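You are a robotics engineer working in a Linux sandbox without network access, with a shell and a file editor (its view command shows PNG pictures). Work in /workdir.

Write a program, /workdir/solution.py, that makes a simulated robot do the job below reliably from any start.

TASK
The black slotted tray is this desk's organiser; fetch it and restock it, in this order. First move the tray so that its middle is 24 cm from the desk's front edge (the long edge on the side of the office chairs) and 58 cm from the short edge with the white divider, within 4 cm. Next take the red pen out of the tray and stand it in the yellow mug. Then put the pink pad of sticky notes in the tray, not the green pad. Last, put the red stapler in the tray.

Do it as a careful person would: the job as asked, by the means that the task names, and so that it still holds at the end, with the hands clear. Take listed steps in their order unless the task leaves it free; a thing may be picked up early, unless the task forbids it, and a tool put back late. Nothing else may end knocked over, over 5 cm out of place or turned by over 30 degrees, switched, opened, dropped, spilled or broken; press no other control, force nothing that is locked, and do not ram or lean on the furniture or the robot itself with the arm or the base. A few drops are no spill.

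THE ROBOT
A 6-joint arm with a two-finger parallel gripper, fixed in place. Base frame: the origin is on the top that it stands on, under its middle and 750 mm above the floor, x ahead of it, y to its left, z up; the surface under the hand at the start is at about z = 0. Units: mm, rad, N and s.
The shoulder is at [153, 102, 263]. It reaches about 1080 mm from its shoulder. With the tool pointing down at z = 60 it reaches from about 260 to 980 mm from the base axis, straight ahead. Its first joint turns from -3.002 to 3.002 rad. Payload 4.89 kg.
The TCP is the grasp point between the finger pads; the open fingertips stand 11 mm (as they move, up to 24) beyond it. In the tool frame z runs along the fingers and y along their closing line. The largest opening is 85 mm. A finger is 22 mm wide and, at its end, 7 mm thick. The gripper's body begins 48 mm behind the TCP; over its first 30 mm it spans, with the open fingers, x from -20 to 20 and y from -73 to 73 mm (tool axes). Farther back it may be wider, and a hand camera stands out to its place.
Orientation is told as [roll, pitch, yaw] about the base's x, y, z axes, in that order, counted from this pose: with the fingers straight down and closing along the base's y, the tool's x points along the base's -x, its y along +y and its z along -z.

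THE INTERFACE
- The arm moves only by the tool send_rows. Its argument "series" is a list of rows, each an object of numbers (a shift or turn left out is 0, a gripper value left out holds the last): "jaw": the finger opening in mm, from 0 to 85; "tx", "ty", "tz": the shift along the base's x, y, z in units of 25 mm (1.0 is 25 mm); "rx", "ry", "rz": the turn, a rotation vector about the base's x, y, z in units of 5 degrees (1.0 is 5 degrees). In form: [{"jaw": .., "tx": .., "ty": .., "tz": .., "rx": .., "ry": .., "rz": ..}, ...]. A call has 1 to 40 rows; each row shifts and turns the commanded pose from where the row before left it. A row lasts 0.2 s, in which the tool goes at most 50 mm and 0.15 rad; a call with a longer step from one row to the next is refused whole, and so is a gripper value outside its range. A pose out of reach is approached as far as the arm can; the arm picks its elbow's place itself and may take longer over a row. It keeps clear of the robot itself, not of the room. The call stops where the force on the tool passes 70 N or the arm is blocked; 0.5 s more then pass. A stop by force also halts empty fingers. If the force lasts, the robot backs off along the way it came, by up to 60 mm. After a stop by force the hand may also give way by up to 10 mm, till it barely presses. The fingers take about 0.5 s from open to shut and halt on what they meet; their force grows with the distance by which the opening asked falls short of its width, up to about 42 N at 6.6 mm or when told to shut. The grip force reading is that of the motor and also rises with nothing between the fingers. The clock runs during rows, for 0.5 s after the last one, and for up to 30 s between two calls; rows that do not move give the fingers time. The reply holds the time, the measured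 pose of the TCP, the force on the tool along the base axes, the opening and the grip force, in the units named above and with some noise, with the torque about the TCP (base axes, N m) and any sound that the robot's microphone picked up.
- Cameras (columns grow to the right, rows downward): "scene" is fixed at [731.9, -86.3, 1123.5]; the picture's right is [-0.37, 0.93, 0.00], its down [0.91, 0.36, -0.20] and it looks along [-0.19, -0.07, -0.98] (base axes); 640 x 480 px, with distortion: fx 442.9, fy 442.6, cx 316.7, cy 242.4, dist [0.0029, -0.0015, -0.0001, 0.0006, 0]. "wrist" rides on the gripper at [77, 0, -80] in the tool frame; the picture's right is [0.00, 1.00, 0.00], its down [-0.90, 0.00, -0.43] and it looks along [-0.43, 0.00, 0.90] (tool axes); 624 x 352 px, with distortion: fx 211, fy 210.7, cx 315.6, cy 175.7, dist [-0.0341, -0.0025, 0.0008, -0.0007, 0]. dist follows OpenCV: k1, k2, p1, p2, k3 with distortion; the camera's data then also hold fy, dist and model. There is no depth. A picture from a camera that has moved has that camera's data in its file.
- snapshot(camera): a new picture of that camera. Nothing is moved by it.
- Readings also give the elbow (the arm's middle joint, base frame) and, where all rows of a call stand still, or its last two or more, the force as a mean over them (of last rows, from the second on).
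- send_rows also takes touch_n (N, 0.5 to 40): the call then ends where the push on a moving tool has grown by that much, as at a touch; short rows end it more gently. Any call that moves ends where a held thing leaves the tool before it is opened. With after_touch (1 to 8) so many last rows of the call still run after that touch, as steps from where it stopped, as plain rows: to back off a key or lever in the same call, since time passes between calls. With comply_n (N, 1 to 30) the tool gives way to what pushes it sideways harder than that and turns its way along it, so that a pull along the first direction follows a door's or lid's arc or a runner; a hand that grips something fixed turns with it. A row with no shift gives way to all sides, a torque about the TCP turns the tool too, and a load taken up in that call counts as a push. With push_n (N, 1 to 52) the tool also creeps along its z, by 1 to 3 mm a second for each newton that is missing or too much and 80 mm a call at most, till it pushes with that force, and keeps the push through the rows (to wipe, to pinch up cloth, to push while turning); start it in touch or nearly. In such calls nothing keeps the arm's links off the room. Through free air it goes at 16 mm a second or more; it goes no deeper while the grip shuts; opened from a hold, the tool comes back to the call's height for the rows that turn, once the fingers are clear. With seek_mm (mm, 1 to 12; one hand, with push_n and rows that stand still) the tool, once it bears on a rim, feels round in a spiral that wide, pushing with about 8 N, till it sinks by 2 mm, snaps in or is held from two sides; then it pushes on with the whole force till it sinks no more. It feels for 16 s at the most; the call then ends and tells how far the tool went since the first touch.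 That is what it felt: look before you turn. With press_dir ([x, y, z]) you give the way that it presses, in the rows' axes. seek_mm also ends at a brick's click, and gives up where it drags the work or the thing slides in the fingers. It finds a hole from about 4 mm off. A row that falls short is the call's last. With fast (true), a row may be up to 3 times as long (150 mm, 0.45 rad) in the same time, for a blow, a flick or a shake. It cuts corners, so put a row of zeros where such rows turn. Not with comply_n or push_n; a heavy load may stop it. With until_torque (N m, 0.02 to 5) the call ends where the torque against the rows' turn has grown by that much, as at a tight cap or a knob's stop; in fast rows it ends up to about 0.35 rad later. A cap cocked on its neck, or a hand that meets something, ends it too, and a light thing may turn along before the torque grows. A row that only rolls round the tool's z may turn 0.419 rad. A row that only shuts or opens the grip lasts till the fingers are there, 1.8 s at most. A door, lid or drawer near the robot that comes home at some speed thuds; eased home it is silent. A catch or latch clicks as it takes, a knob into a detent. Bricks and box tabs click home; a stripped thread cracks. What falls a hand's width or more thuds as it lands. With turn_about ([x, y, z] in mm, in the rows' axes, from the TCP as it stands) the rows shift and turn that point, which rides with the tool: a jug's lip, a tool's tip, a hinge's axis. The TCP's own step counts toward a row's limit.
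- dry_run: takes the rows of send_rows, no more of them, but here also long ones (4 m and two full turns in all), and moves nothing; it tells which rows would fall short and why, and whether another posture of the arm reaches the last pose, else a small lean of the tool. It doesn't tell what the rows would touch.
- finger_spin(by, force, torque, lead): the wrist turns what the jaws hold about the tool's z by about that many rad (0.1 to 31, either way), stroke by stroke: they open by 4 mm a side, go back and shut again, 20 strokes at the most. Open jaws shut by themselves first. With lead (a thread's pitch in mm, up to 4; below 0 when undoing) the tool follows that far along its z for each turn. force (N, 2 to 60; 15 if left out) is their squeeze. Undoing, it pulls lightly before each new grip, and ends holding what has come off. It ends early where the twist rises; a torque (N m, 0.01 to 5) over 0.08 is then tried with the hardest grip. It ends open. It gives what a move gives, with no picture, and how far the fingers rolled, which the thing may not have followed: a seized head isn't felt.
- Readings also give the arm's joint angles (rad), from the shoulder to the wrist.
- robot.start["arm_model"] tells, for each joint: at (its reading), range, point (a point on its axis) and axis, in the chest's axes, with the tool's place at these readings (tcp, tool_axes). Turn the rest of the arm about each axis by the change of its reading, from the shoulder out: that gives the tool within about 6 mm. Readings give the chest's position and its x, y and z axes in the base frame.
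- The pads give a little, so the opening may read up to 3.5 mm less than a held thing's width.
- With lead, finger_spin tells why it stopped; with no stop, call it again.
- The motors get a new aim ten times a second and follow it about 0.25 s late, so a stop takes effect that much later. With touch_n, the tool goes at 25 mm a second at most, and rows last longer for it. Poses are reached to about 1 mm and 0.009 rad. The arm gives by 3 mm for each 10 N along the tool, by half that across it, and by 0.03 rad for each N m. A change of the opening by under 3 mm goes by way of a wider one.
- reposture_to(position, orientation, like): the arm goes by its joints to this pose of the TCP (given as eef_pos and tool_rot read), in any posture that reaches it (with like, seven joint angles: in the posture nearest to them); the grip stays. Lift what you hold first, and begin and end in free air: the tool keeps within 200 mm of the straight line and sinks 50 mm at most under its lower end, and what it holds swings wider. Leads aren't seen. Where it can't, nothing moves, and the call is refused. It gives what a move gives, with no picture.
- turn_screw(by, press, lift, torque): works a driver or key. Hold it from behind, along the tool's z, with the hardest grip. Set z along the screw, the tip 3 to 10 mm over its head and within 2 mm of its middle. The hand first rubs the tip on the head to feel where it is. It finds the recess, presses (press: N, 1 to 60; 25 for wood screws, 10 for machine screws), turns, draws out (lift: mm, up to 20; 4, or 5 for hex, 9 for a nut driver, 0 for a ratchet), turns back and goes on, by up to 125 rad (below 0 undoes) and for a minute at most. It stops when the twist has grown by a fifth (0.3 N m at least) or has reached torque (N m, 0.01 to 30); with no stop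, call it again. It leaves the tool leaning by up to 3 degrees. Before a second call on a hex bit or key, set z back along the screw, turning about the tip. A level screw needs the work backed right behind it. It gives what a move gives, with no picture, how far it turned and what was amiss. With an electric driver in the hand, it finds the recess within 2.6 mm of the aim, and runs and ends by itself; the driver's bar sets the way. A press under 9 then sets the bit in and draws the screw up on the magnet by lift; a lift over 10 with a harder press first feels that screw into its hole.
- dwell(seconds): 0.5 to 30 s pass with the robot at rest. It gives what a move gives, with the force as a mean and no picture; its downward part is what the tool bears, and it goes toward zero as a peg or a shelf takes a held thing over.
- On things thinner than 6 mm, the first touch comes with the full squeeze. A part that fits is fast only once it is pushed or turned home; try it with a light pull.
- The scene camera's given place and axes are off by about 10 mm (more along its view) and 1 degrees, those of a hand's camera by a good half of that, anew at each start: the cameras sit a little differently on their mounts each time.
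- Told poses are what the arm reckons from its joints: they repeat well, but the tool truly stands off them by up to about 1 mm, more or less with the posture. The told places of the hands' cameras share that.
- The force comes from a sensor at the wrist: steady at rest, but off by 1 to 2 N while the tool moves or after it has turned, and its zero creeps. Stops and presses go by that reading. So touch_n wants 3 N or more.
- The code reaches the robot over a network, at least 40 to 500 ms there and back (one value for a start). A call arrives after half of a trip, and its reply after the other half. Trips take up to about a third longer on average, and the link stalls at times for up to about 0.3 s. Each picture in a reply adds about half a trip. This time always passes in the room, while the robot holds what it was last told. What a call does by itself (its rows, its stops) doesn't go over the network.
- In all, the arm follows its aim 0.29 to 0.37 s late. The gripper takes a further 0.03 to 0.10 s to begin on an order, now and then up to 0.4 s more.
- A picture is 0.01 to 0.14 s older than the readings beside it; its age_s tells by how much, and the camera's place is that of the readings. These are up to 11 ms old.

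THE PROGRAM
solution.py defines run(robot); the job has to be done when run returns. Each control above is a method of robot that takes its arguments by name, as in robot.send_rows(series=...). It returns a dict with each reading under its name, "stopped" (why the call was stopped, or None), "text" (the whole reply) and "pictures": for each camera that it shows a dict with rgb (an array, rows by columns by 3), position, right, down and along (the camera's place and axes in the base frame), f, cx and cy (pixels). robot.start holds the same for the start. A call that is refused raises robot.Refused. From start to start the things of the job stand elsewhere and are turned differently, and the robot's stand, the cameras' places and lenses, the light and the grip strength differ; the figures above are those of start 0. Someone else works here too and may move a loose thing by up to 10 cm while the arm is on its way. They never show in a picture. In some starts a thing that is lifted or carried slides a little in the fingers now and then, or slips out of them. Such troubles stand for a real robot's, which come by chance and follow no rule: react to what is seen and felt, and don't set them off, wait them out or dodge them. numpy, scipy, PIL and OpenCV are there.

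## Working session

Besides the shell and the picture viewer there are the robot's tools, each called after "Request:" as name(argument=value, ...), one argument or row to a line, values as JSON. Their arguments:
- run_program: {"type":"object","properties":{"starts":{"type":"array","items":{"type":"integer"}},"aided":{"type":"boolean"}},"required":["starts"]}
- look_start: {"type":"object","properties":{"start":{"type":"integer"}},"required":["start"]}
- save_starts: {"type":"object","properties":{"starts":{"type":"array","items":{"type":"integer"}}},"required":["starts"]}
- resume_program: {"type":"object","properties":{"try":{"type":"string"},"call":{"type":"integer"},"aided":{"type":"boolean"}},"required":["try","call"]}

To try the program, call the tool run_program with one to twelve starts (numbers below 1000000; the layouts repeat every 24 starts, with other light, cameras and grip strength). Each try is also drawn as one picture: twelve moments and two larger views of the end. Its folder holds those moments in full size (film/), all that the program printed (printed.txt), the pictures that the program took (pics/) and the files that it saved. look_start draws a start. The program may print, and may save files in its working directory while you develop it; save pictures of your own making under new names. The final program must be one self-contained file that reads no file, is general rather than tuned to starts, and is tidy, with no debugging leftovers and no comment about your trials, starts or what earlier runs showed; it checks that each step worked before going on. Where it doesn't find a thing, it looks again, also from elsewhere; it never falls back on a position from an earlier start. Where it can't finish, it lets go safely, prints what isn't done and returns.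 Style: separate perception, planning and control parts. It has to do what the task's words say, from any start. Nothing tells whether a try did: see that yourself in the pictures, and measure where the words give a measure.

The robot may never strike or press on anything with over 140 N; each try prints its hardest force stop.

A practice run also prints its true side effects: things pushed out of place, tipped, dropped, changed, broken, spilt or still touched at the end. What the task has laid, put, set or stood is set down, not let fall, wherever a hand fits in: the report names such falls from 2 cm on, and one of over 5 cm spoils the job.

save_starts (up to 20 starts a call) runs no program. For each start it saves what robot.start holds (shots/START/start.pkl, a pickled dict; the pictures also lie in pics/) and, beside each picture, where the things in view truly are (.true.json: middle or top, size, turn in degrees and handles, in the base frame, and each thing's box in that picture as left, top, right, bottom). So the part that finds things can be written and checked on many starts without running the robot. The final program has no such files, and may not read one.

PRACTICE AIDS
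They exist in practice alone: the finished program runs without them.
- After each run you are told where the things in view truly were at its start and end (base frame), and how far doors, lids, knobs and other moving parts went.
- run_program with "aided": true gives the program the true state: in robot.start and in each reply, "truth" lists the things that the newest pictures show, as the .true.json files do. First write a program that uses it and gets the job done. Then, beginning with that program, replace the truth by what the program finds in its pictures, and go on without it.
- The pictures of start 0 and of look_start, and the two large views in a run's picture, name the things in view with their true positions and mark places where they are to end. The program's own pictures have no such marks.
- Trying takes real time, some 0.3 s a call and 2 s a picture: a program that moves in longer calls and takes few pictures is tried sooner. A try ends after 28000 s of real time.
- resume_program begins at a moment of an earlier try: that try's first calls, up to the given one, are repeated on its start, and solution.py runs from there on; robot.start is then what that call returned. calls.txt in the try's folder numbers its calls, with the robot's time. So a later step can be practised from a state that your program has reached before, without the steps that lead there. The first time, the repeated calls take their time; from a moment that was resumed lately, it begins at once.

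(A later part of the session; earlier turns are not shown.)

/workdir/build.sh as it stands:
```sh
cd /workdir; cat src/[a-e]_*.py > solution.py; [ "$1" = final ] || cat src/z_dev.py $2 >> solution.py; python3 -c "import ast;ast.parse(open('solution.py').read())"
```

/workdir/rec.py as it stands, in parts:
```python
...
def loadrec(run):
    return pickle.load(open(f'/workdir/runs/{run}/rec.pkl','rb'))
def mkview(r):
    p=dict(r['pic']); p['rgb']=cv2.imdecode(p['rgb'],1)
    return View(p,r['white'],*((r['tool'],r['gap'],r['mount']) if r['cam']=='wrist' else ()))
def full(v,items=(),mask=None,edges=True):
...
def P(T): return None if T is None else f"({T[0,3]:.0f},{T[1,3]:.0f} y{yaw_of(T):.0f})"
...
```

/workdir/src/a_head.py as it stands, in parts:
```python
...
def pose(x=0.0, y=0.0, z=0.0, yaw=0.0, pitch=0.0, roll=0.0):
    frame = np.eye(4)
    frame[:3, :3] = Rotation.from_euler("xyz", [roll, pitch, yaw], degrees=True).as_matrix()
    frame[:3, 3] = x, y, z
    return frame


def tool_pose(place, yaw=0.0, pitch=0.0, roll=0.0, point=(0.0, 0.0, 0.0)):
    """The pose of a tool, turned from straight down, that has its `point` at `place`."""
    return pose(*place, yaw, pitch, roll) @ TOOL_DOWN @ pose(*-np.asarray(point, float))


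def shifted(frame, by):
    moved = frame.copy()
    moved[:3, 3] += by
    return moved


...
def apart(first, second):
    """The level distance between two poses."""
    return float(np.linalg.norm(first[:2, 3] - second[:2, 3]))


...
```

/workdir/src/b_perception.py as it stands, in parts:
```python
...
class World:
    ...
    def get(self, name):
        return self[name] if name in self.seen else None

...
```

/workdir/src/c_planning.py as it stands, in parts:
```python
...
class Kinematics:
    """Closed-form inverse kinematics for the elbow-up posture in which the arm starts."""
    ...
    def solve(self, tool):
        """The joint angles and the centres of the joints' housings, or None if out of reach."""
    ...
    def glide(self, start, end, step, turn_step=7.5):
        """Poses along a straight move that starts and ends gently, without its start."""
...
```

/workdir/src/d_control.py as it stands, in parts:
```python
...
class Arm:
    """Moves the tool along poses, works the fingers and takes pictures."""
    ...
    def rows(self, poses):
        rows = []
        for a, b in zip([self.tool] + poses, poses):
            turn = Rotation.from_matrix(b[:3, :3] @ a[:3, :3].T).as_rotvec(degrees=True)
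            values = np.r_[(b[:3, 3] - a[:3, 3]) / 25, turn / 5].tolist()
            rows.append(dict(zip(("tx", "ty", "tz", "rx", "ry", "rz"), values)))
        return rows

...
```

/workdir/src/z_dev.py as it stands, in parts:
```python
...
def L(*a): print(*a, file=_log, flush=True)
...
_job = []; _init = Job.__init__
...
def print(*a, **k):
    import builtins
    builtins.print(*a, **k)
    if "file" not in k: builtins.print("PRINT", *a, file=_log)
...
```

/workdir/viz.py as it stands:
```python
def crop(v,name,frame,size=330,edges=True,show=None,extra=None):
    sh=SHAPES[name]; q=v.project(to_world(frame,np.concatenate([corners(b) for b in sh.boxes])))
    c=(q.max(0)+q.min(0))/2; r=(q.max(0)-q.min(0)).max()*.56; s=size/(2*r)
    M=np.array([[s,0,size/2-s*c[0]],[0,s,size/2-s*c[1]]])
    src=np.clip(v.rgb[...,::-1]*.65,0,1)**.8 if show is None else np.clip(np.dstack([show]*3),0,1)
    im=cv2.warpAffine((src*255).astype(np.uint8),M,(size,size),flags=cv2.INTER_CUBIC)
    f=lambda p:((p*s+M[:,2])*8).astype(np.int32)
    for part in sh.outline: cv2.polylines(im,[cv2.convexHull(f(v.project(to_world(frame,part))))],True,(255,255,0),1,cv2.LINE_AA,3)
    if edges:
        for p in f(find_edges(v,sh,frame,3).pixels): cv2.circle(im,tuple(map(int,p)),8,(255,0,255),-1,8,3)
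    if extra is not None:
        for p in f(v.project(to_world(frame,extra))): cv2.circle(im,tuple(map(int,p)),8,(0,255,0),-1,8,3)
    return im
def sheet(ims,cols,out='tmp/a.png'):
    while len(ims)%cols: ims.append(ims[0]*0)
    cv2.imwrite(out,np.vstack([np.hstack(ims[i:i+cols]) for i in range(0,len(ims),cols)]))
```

```bash
cd /workdir && ./lg 012_start3 "confirm pen" 26 170 | grep -v "^snap"; echo; ./lg 012_start6 "tray_spot" 22 190| grep -v "^snap"; echo; ./lg 012_start13 "confirm pen" 10 190;  echo; ./lg 012_start18 "confirm pen" 6 190; grep -h SLID runs/012*/log.txt | sed 's/.*SLID/SLID/'
```

```text
confirm pen m=0.90 d=0.3
send n=3 t=116.2 (281,-273,28.6 [0,0,-34]) gap=12 g=28 F=[0.6,0.6,-0.1] [-0.08,0.08,0] 
send n=2 t=117.4 (282,-273,48 [0,0,-34]) gap=12 g=28 F=[0.1,0.4,-0.2] [-0.05,0.02,-0.01] 
send n=18 t=121.7 (525,-433,48 [0,0,-34]) gap=12 g=28 F=[0.1,0.7,-0.6] [-0.11,0.03,-0.01] 
send n=20 t=126.2 (693,-178,47.2 [0,0,-45]) gap=0 g=20 F=[0.5,0.8,0] [-0.11,0.08,0] row 20: the held thing left the to T:SLID pen [-16,-68,22] [685,-267,6,-43,90] 
PRINT Trying to stand the red pen in the mug: a move ended early (stopped in row 20: the held thing left the tool; the commanded pose is now the measured one).
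send n=2 t=127.5 (693,-178,47.2 [0,0,-45]) gap=30 g=0 F=[0.8,0.8,0] 
send n=9 t=130.1 (692,-178,189.3 [0,0,-45]) gap=30 g=0 F=[0.3,-0.1,-0.4] 
send n=14 t=133.6 (385,26,221.2 [0,-18,5]) gap=30 g=0 F=[-0.4,0.4,-0.7] 
send n=1 t=135.2 (385,27,221 [0,-18,5]) gap=85 g=0 F=[-0.4,0.7,-1.1] 
locate mug (446.6,31.4,0 y178.6) [ 0.74 1. 318.48] 
send n=15 t=139.2 (753,-218,199.8 [0,7,-18]) gap=85 g=0 F=[0.3,0.4,-0.7] 
send n=13 t=142.8 (710,-251,199.2 [0,6,37]) gap=85 g=0 F=[0.4,0.5,0.1] 
locate pen (686.3,-269,0 y-43) [ 0.73 1. 291.69] 
grip pen (686.3,-269,0 y-43) -> ((654,-239,24.9 [0,0,-43]),30) 
send n=18 t=147.5 (654,-238,129.6 [0,0,-43]) gap=85 g=0 F=[0.4,0.6,0.1] 
grip pen (686.6,-269.3,0 y-42.9) -> ((654,-239,24.9 [0,0,-43]),30) 
pen_drop held (-44,0,24.9 [0,0,0]) mug (446.6,31.4,0 y178.6) (443,35,121.4 [0,76,-45]) 
carry [(654,-239,38.9 [0,0,-43]),(542,-64,38.9 [0,0,-45])] 
send n=1 t=149.5 (654,-239,108.7 [0,0,-43]) gap=30 g=0 F=[-0.2,0.9,-0.1] 
send n=31 {touch_n: 4} t=156.4 (655,-239,23.8 [0,0,-43]) gap=30 g=0 F=[0.4,-0.2,0.7] row 31: the force on the tool chan T:pen[741,-237,5,-42,179] 
send n=1 t=157.3 (655,-240,24.7 [0,0,-43]) gap=30 g=0 F=[0.5,-0.6,0.1] 

tray_spot (315.1,-215.5,0 y-81) mark (305.1,-215.5,0 y-45.1) 
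carry [(480,-263,65.8 [3,0,-45]),(336,-189,65.8 [3,0,-81]),(192,-235,65.8 [3,0,-81])] 
send n=6 t=75.5 (480,-263,109.8 [3,0,-45]) gap=34.3 g=0 F=[0.7,-3.8,-0.2] 
send n=20 {touch_n: 5} t=80.3 (480,-263,51.4 [3,0,-45]) gap=34.3 g=0 F=[-0.5,0.2,-0.4] 
confirm tray m=0.74 d=6.1
send n=3 t=82.7 (480,-263,51.5 [3,0,-45]) gap=2.9 g=26 F=[0.2,-0.1,-0.7] [-0.27,-0.29,-0.08] 
send n=1 t=84 (480,-263,66.1 [3,0,-45]) gap=2.9 g=27 F=[-0.3,0.5,-3.4] [-0.34,0.22,-0.02] T:pen[568,-173,22,-45,1] 
send n=10 t=86.8 (336,-189,66.3 [3,0,-81]) gap=3.1 g=27 F=[1,-1.8,-4.3] [0.19,0.55,0.04] T:SLID letter tray [0,0,4] [460,-168,43,9,0] pen[460,-168,20,-81,0] 
send n=10 t=89.1 (237,-220,65.8 [3,0,-81]) gap=3.1 g=26 F=[0.6,-1.2,-4.1] [0.1,0.49,0.03] [(out of reach,approached as far as the arm can,"row 7 (row 7: the arm would meet the robots body; s
PRINT Trying to move the tray to its place: a move ended early (it fell short).
send n=6 {touch_n: 4} t=91.2 (236,-220,64.1 [3,0,-81]) gap=3.1 g=27 F=[-0.2,0,-2.9] [-0.11,0.37,0.01] T:pen[361,-200,17,-81,0] 
send n=2 t=92.7 (237,-221,64.1 [3,0,-81]) gap=34.1 g=0 F=[-0.2,-1.3,-0.1] T:SLID letter tray [1,-2,7] [360,-200,33,9,0] pen[360,-200,9,-81,0] 
send n=8 t=95.2 (237,-220,189.7 [3,0,-81]) gap=34.1 g=0 F=[0.4,-0.6,-0.3] 
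send n=22 t=100.5 (415,-194,342.5 [0,15,9]) gap=34.1 g=0 F=[-2.1,6.7,-0.4] 
send n=1 t=102.2 (414,-193,344 [0,14,9]) gap=85 g=0 F=[-1.7,6.8,0.3] 
locate tray (360.3,-203.1,0 y-81.2) [ 0.95 1. 432.95] 
send n=15 t=106.8 (364,235,220.8 [0,-17,38]) gap=85 g=0 F=[-1.9,6,1.8] 
locate mug (412.4,272.8,0 y-71.4) [ 0.77 1. 309.02] 
grip tray (360.3,-203.1,0 y-81.2) -> ((237,-222,51.8 [3,0,-81]),34) 

confirm pen m=0.90 d=0.4
send n=3 t=134.6 (310,-225,28.3 [0,0,-33]) gap=12.1 g=31 F=[0.2,-0.1,-0.7] [0.01,0.04,0] 
send n=2 t=135.9 (310,-223,48.1 [0,0,-33]) gap=12.1 g=31 F=[0,0.2,-0.9] [-0.04,0.02,-0.03] 
send n=18 t=140.4 (554,-384,48.1 [0,0,-33]) gap=12.1 g=31 F=[0.1,0,-0.6] [-0.03,0.02,0] 
send n=26 t=146.6 (780,-41,61.4 [3,0,-45]) gap=12.1 g=31 F=[-20.7,-21.1,27] [1.29,-1.05,0.2] 
PRINT Trying to stand the red pen in the mug: a move ended early (it fell short).
send n=14 {touch_n: 4} t=147.8 (779,-41,60.4 [3,0,-45]) gap=12.1 g=31 F=[-3.5,-2.2,2.3] [0.1,-0.14,0.07] row 3: the force on the tool chang 
send n=13 {touch_n: 4} t=149.1 (779,-42,60.3 [3,0,-45]) gap=12.1 g=30 F=[-1.9,-2,0.3] [0.11,-0.06,-0.02] row 2: the force on the tool chang 
send n=2 t=150.6 (779,-42,64.7 [4,0,-45]) gap=28.4 g=0 F=[-8.9,-5.7,8.5] [(heard,thud)] T:SLID pen [3,-12,154] [808,-71,-109,146,144] 
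send n=8 t=153.1 (780,-41,186.1 [3,0,-45]) gap=29.7 g=0 F=[0,-0.6,-0.5] 

confirm pen m=0.92 d=0.1
send n=3 t=119.8 (303,-233,28.6 [0,0,-33]) gap=12 g=43 F=[-0.2,0,-0.7] [0.01,-0.01,0] 
send n=2 t=121 (304,-232,47.7 [0,0,-33]) gap=12 g=43 F=[0.1,0.5,-1] [-0.06,0.03,-0.01] 
send n=18 t=125.4 (548,-394,47.9 [0,0,-33]) gap=12 g=43 F=[-1,0.2,-0.7] [-0.03,-0.12,0] 
send n=22 t=127.5 (578,-344,47.7 [0,0,-35]) gap=0 g=35 F=[-0.5,0.6,-0.9] [-0.08,-0.05,0] row 8: the held thing left the too T:SLID pen [-2,-50,22] [587,-411,6,-45,72] 
PRINT Trying to stand the red pen in the mug: a move ended early (stopped in row 8: the held thing left the tool; the commanded pose is now the measured one).
SLID pen [-0.0, -1.0, 6.0] [440, 212, 75, -44, 74] 
SLID pen [3.0, -12.0, 154.0] [808, -71, -109, 146, 144] 
SLID letter tray [-0.0, 0.0, 8.0] [339, -257, 49, 57, 0] pen[339,-257,25,-33,0] 
SLID pen [-2.0, -50.0, 22.0] [587, -411, 6, -45, 72] 
SLID pen [-16.0, -68.0, 22.0] [685, -267, 6, -43, 90] 
SLID letter tray [-0.0, 0.0, 7.0] [317, -298, 39, 57, 1] pen[317,-299,16,-33,1] 
SLID pen [-1.0, 1.0, 5.0] [454, 128, 75, -48, 74] 
SLID letter tray [-0.0, -0.0, 4.0] [460, -168, 43, 9, 0] pen[460,-168,20,-81,0] 
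SLID letter tray [1.0, -2.0, 7.0] [360, -200, 33, 9, 0] pen[360,-200,9,-81,0] 
```

```bash
cd /workdir && python3 - <<'EOF'
exec(open('/workdir/rec.py').read())
ims=[]
def add(run,pred,k,name):
    R=loadrec(run); i=[i for i,r in enumerate(R) if pred in '<'.join(r['by'])][k]; v=mkview(R[i]); print(run,i)
    ims.append(full(v,[(name,R[i]['seen'][name])] if name in R[i]['seen'] else [],None,False))
add('012_start3','take:pen',1,'pen'); add('012_start3','look_at:pen',-1,'pen')
add('012_start6','look_at:tray',1,'tray'); add('012_start6','plan_grip:tray',1,'tray')
add('012_start18','look_at:pen',-1,'pen'); add('012_start5','aim_pen',0,'mug')
sheet(ims,2)
EOF
```

```text
012_start3 24
012_start3 33
012_start6 15
012_start6 17
012_start18 29
012_start5 20
```

View /workdir/tmp/a.png

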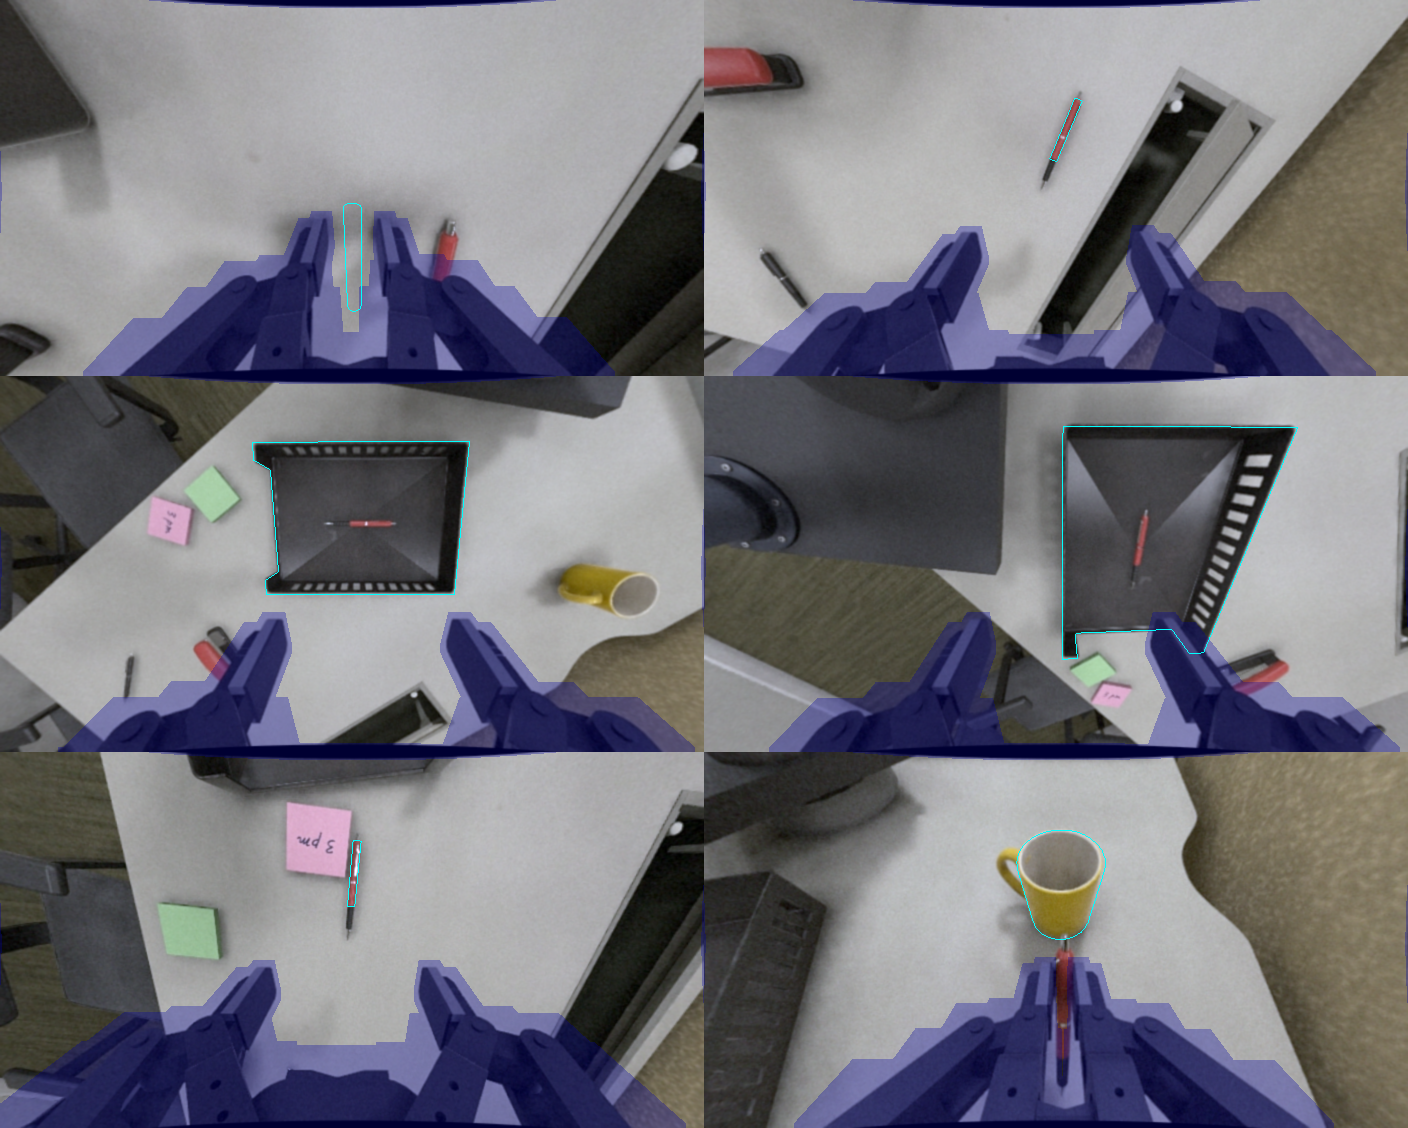

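```bash
cd /workdir && grep -o "out of reach.*" runs/012_start6/log.txt | cut -c1-420 | head -2; python3 - <<'EOF'
exec(open('/workdir/rec.py').read())
R=loadrec('012_start3'); last={}
for i,r in enumerate(R):
    for n,f in r['seen'].items():
        if i>11 and (n not in last or apart(last[n],f)>25): print(i,n,P(f))
        last[n]=f
EOF
cat > exp/body.py <<'EOF'
def run(robot):
    k=Kinematics(robot.start); a=Arm(robot,k); global _known; _known=set(robot.start); 
    class J: load=None
    _job.append(J)
    first=True
    for yaw in (-80,-45,-10,45,100,135):
        for z in (25,66):
            o=[]
            for s,e in (((360,-100),(160,-100)),((360,-220),(160,-220)),((300,-360),(150,-215)),((330,-300),(130,-300)),((300,280),(150,130))):
                A=tool_pose((*s,z),yaw); 
                if k.solve(A) is None: o.append('k'); continue
                pre=k.glide(a.tool,A,300,60); way=[shifted(A,np.r_[np.subtract(e,s)*i/25,0]) for i in range(1,26)]
                r=robot.dry_run(series=a.rows(pre+way))
                if first: print({x:y for x,y in r.items() if x!='text'}); first=False
                import re
                m=re.search(r'rows? (\d+)',r['text']); n=int(m.group(1))-len(pre) if m else 26
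                mine=next((i for i,w in enumerate(way) if k.solve(w) is None),25)
                o.append(f"{way[min(max(n-1,0),24)][:2,3].round().astype(int).tolist()}{'B' if 'body' in r['text'][:260] else ''}{'*' if mine<n-1 else ''}")
            print(yaw,z,*o)
EOF
sh build.sh dev exp/body.py
```

```text
out of reach, approached as far as the arm can', "row 7 (row 7: the arm would meet the robot's body; short by 14.0 mm and 0.0 rad)")] T:pen[361,-200,19,-81,0] 
12 mug (441,34 y180)
15 tray (316,-298 y-33)
15 pen (317,-296 y-33)
20 pen (724,-209 y-45)
23 pen (686,-269 y-43)
27 pen (740,-240 y-43)
28 stapler (539,-540 y72)
28 black pen (740,-239 y137)
```

Request:
run_program(
  starts=[6],
  aided=true,
)

```text
start 6: the program ran to its end; ended at 15 s after 56 calls; force stops 0; side effects: none; picture: runs/013_start6/film.png
truly, at the start (base frame, mm): letter tray middle [569.0, -173.0, 33.0], turned 45.0 degrees; spare desk top [477.0, -258.0, 0.0], turned -45.0 degrees; pen middle [569.0, -173.0, 9.0], turned -45.0 degrees; mug middle [416.0, 255.0, 48.0], turned -69.0 degrees; sticky notes middle [414.0, -575.0, 5.0], turned -10.0 degrees; letter tray top [569.0, -173.0, 4.0], turned 45.0 degrees; stapler middle [699.0, -447.0, 16.0], turned 36.0 degrees
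truly, at the end (base frame, mm): letter tray middle [569.0, -173.0, 33.0], turned 45.0 degrees; spare desk top [477.0, -258.0, 0.0], turned -45.0 degrees; pen middle [569.0, -173.0, 9.0], turned -45.0 degrees; mug middle [416.0, 255.0, 48.0], turned -69.0 degrees; sticky notes middle [414.0, -575.0, 5.0], turned -10.0 degrees; letter tray top [569.0, -173.0, 4.0], turned 45.0 degrees; stapler middle [699.0, -447.0, 16.0], turned 36.0 degrees
{'stopped': None, 'would fall short': "row 8, 9, 10, 11, 12, 13, 14, 15, 16, 17, 18, 19, 20, 21, 22, 23, 24, 25, 26, 27, 28 (row 8: the arm would meet the robot's body; short by 6.0 mm and 0.0 rad; no clear posture reaches the last pose from here)", 'truth': [{'name': 'letter tray', 'centre': [569.0, -173.0, 33.0], 'size': [255.0, 345.0, 65.0], 'yaw': 45.0, 'tilt': 0, 'foot_top_z': [0.0, 65.0]}, {'name': 'spare desk', 'top': [477.0, -258.0, 0.0], 'size': [1400.0, 640.0], 'yaw': -45.0}, {'name': 'pen', 'centre': [569.0, -173.0, 9.0], 'size': [142.0, 12.0, 10.0], 'yaw': -45.0, 'tilt': 0, 'foot_top_z': [4.0, 14.0]}, {'name': 'mug', 'centre': [416.0, 255.0, 48.0], 'size': [116.0, 78.0, 95.0], 'yaw': -69.0, 'tilt': 0, 'foot_top_z': [0.0, 95.0], 'handles': [[436.0, 205.0, 56.0]]}, {'name': 'sticky notes', 'centre': [414.0, -575.0, 5.0], 'size': [76.0, 76.0, 10.0], 'yaw': -10.0, 'tilt': 0, 'foot_top_z': [0.0, 10.0]}, {'name': 'letter tray', 'top': [569.0, -173.0, 4.0], 'size': [240.0, 330.0], 'yaw': 45.0}, {'name': 'stapler', 'centre': [699.0, -447.0, 16.0], 'size': [150.0, 38.0, 32.0], 'yaw': 36.0, 'tilt': 0, 'foot_top_z': [0.0, 32.0]}], 'pictures': {}}
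-80 25 [320, -100]B [232, -220]B [186, -250]B [130, -300] [234, 214]B
-80 66 [312, -100]B [216, -220]B [180, -244]B [130, -300] [228, 208]B
-45 25 [320, -100]B [232, -220]B [186, -250]B [130, -300] [234, 214]B
-45 66 [312, -100]B [216, -220]B [180, -244]B [130, -300] [228, 208]B
-10 25 [320, -100]B [232, -220]B [186, -250]B [130, -300] [234, 214]B
-10 66 [312, -100]B [216, -220]B [180, -244]B [130, -300] [228, 208]B
45 25 [320, -100]B [232, -220]B [198, -261]B [130, -300] [234, 214]B
45 66 [312, -100]B [216, -220]B [198, -261]B [130, -300] [228, 208]B
100 25 [320, -100]B [248, -220]* k [266, -300]* [234, 214]B
100 66 [312, -100]B [248, -220]* k [266, -300]* [228, 208]B
135 25 k [232, -220]B [186, -250]B [130, -300] [234, 214]B
135 66 k [216, -220]B [180, -244]B [130, -300] [228, 208]B
```

```bash
cd /workdir && cat > exp/body.py <<'EOF'
def run(robot):
    k=Kinematics(robot.start); a=Arm(robot,k); global _known; _known=set(robot.start); 
    class J: load=None
    _job.append(J); import re
    print(k.limits.round().tolist(),k.hand,k.wrist,k.offset)
    out=[]
    for bearing in (-50,-20,10,35):
      for z,pitch,roll,dy in ((25,0,0,0),(130,0,0,0),(250,0,0,0),(350,0,0,0),(25,20,0,0),(25,-20,0,0),(220,-20,0,0),(25,0,25,0),(25,0,-25,0),(120,76,0,-60),(230,76,0,-60),(120,76,0,60)):
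        R=pose(yaw=bearing); way=[R@tool_pose((r,0,z),dy,pitch,roll) for r in np.arange(440,190,-8.)]
        pre=k.glide(a.tool,way[0],300,60); r=robot.dry_run(series=a.rows(pre+way)); t=r.get('would fall short') or ''
        m=re.search(r'rows? (\d+)',t); n=int(m.group(1))-len(pre)-1 if m else len(way)
        mine=next((i for i,w in enumerate(way) if k.solve(w) is None),len(way)); s=k.solve(way[max(min(n,mine)-1,0)])
        L(bearing,z,pitch,roll,dy,'r',440-8*(n-1),'mine',440-8*(mine-1),s and (round(s[0][2]),round(np.hypot(*s[1][1][:2])),round(np.hypot(*s[1][2][:2])),round(s[1][1][2])),'body' in t[:260])
EOF
sh build.sh dev exp/body.py
```

```text
(no output)
```

Request:
run_program(
  starts=[6],
  aided=true,
)

```text
start 6: the program ran to its end; ended at 13 s after 48 calls; force stops 0; side effects: none; picture: runs/014_start6/film.png
truly, at the start (base frame, mm): letter tray middle [569.0, -173.0, 33.0], turned 45.0 degrees; spare desk top [477.0, -258.0, 0.0], turned -45.0 degrees; pen middle [569.0, -173.0, 9.0], turned -45.0 degrees; mug middle [416.0, 255.0, 48.0], turned -69.0 degrees; sticky notes middle [414.0, -575.0, 5.0], turned -10.0 degrees; letter tray top [569.0, -173.0, 4.0], turned 45.0 degrees; stapler middle [699.0, -447.0, 16.0], turned 36.0 degrees
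truly, at the end (base frame, mm): letter tray middle [569.0, -173.0, 33.0], turned 45.0 degrees; spare desk top [477.0, -258.0, 0.0], turned -45.0 degrees; pen middle [569.0, -173.0, 9.0], turned -45.0 degrees; mug middle [416.0, 255.0, 48.0], turned -69.0 degrees; sticky notes middle [414.0, -575.0, 5.0], turned -10.0 degrees; letter tray top [569.0, -173.0, 4.0], turned 45.0 degrees; stapler middle [699.0, -447.0, 16.0], turned 36.0 degrees
[[-166.0, 166.0], [-91.0, 108.0], [13.0, 162.0], [-62.0, 269.0], [-166.0, 166.0], [-171.0, 171.0]] 242.05340999999999 100.02321999999997 134.00687
```

```bash
cd /workdir && sort -k2,2n -k3,3n -k4,4n -k5,5n -k1,1n runs/014_start6/log.txt | sed 's/True/B/;s/False/-/;s/, /,/g' | paste - -
```

```text
PRINT [[-166.0,166.0],[-91.0,108.0],[13.0,162.0],[-62.0,269.0],[-166.0,166.0],[-171.0,171.0]] 242.05340999999999 100.02321999999997 134.00687	-50 25 -20 0 0 r 392 mine 384 (160,242,156,225) B
-20 25 -20 0 0 r 416 mine 400 (159,258,190,223) B	10 25 -20 0 0 r 416 mine 408 (159,252,202,222) B
35 25 -20 0 0 r 408 mine 392 (159,240,208,220) B	-50 25 0 -25 0 r 312 mine 304 (159,254,178,231) B
-20 25 0 -25 0 r 328 mine 312 (159,261,204,235) B	10 25 0 -25 0 r 320 mine 304 (159,247,211,241) B
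35 25 0 -25 0 r 304 mine 280 (158,228,208,245) B	-50 25 0 0 0 r 320 mine 304 (159,248,166,267) B
-20 25 0 0 0 r 344 mine 328 (159,264,198,267) B	10 25 0 0 0 r 344 mine 328 (159,258,210,267) B
35 25 0 0 0 r 336 mine 320 (159,245,215,267) B	-50 25 0 25 0 r 344 mine 256 (149,284,216,278) B
-20 25 0 25 0 r 304 mine 288 (159,252,173,280) B	10 25 0 25 0 r 320 mine 312 (160,259,198,277) B
35 25 0 25 0 r 320 mine 304 (159,253,209,275) B	-50 25 20 0 0 r 264 mine 216 (154,273,201,281) B
-20 25 20 0 0 r 248 mine 240 (160,256,187,282) B	10 25 20 0 0 r 256 mine 240 (159,257,209,283) B
35 25 20 0 0 r 248 mine 232 (158,245,214,285) B	-50 120 76 0 -60 r 224 mine 192 (130,376,329,276) B
-20 120 76 0 -60 r 192 mine 192 (139,350,297,276) -	10 120 76 0 -60 r 216 mine 192 (140,369,326,276) B
35 120 76 0 -60 r 200 mine 192 (143,355,319,276) B	-50 120 76 0 60 r 192 mine 192 (146,336,289,270) -
-20 120 76 0 60 r 208 mine 192 (143,350,319,272) B	10 120 76 0 60 r 200 mine 192 (141,346,330,273) B
35 120 76 0 60 r 192 mine 192 (138,340,333,274) -	-50 130 0 0 0 r 280 mine 256 (159,219,118,372) B
-20 130 0 0 0 r 304 mine 280 (159,233,150,372) B	10 130 0 0 0 r 312 mine 280 (158,230,172,372) B
35 130 0 0 0 r 296 mine 272 (159,209,170,372) B	-50 220 -20 0 0 r 288 mine 312 (156,194,64,428) B
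-20 220 -20 0 0 r 320 mine 336 (157,203,90,424) B	10 220 -20 0 0 r 328 mine 336 (157,191,101,421) B
35 220 -20 0 0 r 320 mine 328 (157,172,112,418) B	-50 230 76 0 -60 r 192 mine 192 (131,350,299,386) -
-20 230 76 0 -60 r 208 mine 192 (134,363,313,386) B	10 230 76 0 -60 r 240 mine 192 (133,389,350,386) B
35 230 76 0 -60 r 256 mine 192 (131,402,374,386) B	-50 250 0 0 0 r 232 mine 232 (147,194,65,492) B
-20 250 0 0 0 r 248 mine 256 (147,203,91,492) B	10 250 0 0 0 r 248 mine 256 (147,190,101,492) B
35 250 0 0 0 r 232 mine 248 (147,171,111,492) B	-50 350 0 0 0 r 192 mine 232 (132,194,65,592) -
-20 350 0 0 0 r 216 mine 256 (132,203,91,592) B	10 350 0 0 0 r 216 mine 256 (132,190,101,592) B
35 350 0 0 0 r 200 mine 248 (132,171,111,592) B	
```

```bash
cd /workdir && wc -l src/*.py && cat src/a_head.py
```

```text
  183 src/a_head.py
  578 src/b_perception.py
  406 src/c_planning.py
   86 src/d_control.py
  358 src/e_job.py
   66 src/z_dev.py
 1677 total
"""Fetch the desk's black tray and restock it.

The tray is carried to its measured place, the red pen goes from it into the yellow
mug, then the pink pad and the red stapler are set into it.

Parts: geometry, things, perception, planning, control, job.
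Lengths are in mm and angles in degrees; a pose is a 4 x 4 matrix in the base frame.
"""
import copy
import itertools
from collections import namedtuple
from functools import lru_cache

import cv2
import numpy as np
from scipy import ndimage
from scipy.optimize import least_squares
from scipy.spatial.transform import Rotation

FROM_FRONT_EDGE = 240.0
FROM_DIVIDER_EDGE = 580.0
PLACE_TOLERANCE = 40.0


# ======================================================================================
# Geometry
# ======================================================================================

UP = np.array([0.0, 0.0, 1.0])
TOOL_DOWN = np.diag([-1.0, 1.0, -1.0, 1.0])


def pose(x=0.0, y=0.0, z=0.0, yaw=0.0, pitch=0.0, roll=0.0):
    frame = np.eye(4)
    frame[:3, :3] = Rotation.from_euler("xyz", [roll, pitch, yaw], degrees=True).as_matrix()
    frame[:3, 3] = x, y, z
    return frame


def tool_pose(place, yaw=0.0, pitch=0.0, roll=0.0, point=(0.0, 0.0, 0.0)):
    """The pose of a tool, turned from straight down, that has its `point` at `place`."""
    return pose(*place, yaw, pitch, roll) @ TOOL_DOWN @ pose(*-np.asarray(point, float))


def shifted(frame, by):
    moved = frame.copy()
    moved[:3, 3] += by
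    return moved


def to_world(frame, points):
    return np.asarray(points, float) @ frame[:3, :3].T + frame[:3, 3]


def to_local(frame, points):
    return (np.asarray(points, float) - frame[:3, 3]) @ frame[:3, :3]


def yaw_of(frame):
    return np.degrees(np.arctan2(frame[1, 0], frame[0, 0]))


def wrapped(angle):
    return (angle + 180.0) % 360.0 - 180.0


def apart(first, second):
    """The level distance between two poses."""
    return float(np.linalg.norm(first[:2, 3] - second[:2, 3]))


def corners(box):
    """The corners of a box, which is given as its x, y and z ranges."""
    return np.array(list(itertools.product(*box)), float)


def surface_points(boxes, spacing):
    clouds = []
    for box in boxes:
        ticks = [np.linspace(a, b, int(np.ceil(abs(b - a) / spacing)) + 1) for a, b in box]
        grid = np.stack(np.meshgrid(*ticks, indexing="ij"), -1)
        shell = np.ones(grid.shape[:3], bool)
        shell[1:-1, 1:-1, 1:-1] = False
        clouds.append(grid[shell])
    return np.concatenate(clouds)


# ======================================================================================
# Things: the shapes of the hand and of what is on the desk
# ======================================================================================

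# A thing's frame has its origin under its middle and x along its length. `outline` holds
# the convex parts that show in `colour`; `boxes` enclose all of it.
Shape = namedtuple("Shape", "colour outline boxes")

TRAY_HALF_LENGTH, TRAY_HALF_WIDTH, TRAY_HEIGHT, TRAY_FLOOR = 172.5, 127.5, 65.0, 4.0
TRAY_WALL, TRAY_DRAFT = 3.0, 3.0
PAD_SIDE, PAD_HEIGHT = 76.0, 10.0
PEN_LENGTH, PEN_RADIUS = 142.0, 5.0
PEN_BARREL = (-62.5, 19.5)
MUG_RADIUS, MUG_HEIGHT, MUG_FLOOR = 41.0, 95.0, 5.0
STAPLER_WIDTH = 38.0
CAMERA_IN_TOOL = (77.0, 0.0, -80.0)
CAMERA_TILT = 25.5


def tray_shape():
    """x points to the open end."""
    a, b, h = TRAY_HALF_LENGTH, TRAY_HALF_WIDTH, TRAY_HEIGHT
    foot = np.array([1 - 3.5 / a, 1 - 3.5 / b, 0.0])
    rim = np.array([(a, b - 26, h), (a, b, h), (-a, b, h), (-a, -b, h), (a, -b, h), (a, 26 - b, h)])
    walls = [np.array([p, q, p * foot, q * foot]) for p, q in zip(rim, rim[1:])]
    floor = corners([(3.5 - a, a - 3.5), (3.5 - b, b - 3.5), (0, 8)])
    boxes = [[(-a, 6 - a), (-b, b), (0, h)], [(a - 8, a), (-b, b), (0, 12)]]
    for side in (-1, 1):
        boxes.append([(-a, a), sorted((side * b, side * (b - 6))), (0, h)])
        boxes.append([(a - 7, a), sorted((side * b, side * (b - 30))), (0, h)])
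    return Shape("black", walls + [floor], boxes)


def pad_shape(colour):
    box = [(-PAD_SIDE / 2, PAD_SIDE / 2)] * 2 + [(0, PAD_HEIGHT)]
    return Shape(colour, [corners(box)], [box])


def pen_shape(colour, ends):
    """x points to the tip; the colour shows between `ends`."""
    turn = np.linspace(0, 2 * np.pi, 12, endpoint=False)
    barrel = [(x, PEN_RADIUS * np.cos(t), PEN_RADIUS * (1 + np.sin(t)))
              for x in ends for t in turn]
    box = [(-PEN_LENGTH / 2, PEN_LENGTH / 2), (-PEN_RADIUS, PEN_RADIUS), (0, 2 * PEN_RADIUS)]
    return Shape(colour, [np.array(barrel)], [box])


def mug_shape():
    """The origin is under the cup's axis, and x points to the handle."""
    turn = np.linspace(0, 2 * np.pi, 28, endpoint=False)
    cup = [(radius * np.cos(t), radius * np.sin(t), z)
           for radius, z in ((MUG_RADIUS - 3, 2.0), (MUG_RADIUS, MUG_HEIGHT)) for t in turn]
    boxes = [[(-a, a), (-b, b), (0, MUG_HEIGHT)] for a, b in ((41, 17), (32, 32), (17, 41))]
    return Shape("yellow", [np.array(cup)], boxes + [[(39, 77), (-8, 8), (15, 86)]])


def stapler_shape():
    """x points from the hinge to the mouth; only the cap is red."""
    sections = [(-72, 12, 22, 34), (-60, 17, 20, 41), (-25, 18, 27, 50), (20, 18, 35, 58),
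                (55, 18, 41, 61), (68, 14, 44, 57)]
    cap = [(x, side * width, z) for x, half, low, high in sections for side in (-1, 1)
           for width, z in ((half, low), (half, high - 7), (half - 7, high))]
    steps = [(-75, -50, 45), (-50, -25, 50), (-25, 0, 55), (0, 25, 59), (25, 75, 62)]
    half = STAPLER_WIDTH / 2
    return Shape("red", [np.array(cap)], [[(a, b), (-half, half), (0, h)] for a, b, h in steps])


SHAPES = {"tray": tray_shape(), "pink pad": pad_shape("pink"), "green pad": pad_shape("green"),
          "mug": mug_shape(), "stapler": stapler_shape(), "pen": pen_shape("red", PEN_BARREL),
          "black pen": pen_shape("black", (-64, 62))}


def fingertip(gap):
    """How far the fingertips stand beyond the TCP at this opening."""
    return float(np.interp(gap, [10, 25, 40, 60, 76, 85], [24.4, 24.1, 22.7, 19.2, 14.7, 11.1]))


def finger_boxes(gap):
    """The two fingers with their links, in the tool frame."""
    tip, half = fingertip(gap), gap / 2
    knee = min(half + 31, 73)
    one = [[(-11, 11), (half, half + 7), (tip - 7, tip)],
           [(-11, 11), (half, half + 13), (tip - 38, tip - 7)],
           [(-14, 14), (half, half + 22), (tip - 46, tip - 38)],
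           [(-19, 19), (half * 0.6, knee), (tip - 58, tip - 46)],
           [(-20, 20), (half * 0.3, 0.8 * knee + 14.6), (tip - 68, tip - 58)],
           [(-20, 20), (half * 0.3, (knee + 73) / 2), (-60, tip - 68)]]
    return one + [[x, (-y[1], -y[0]), z] for x, y, z in one]


ROBOT_STAND = [(-151, 151), (-215, 129), (0, 100)]
HAND_BODY = [[(-20, 20), (-42, 42), (-60, -48)],
             [(-20, 20), (-73, 73), (-100, -60)],
             [(-38, 38), (-38, 38), (-210, -100)],
             [(-57, -30), (-18, 18), (-124, -79)],
             [(38, 100), (-18, 18), (-124, -79)]]
```

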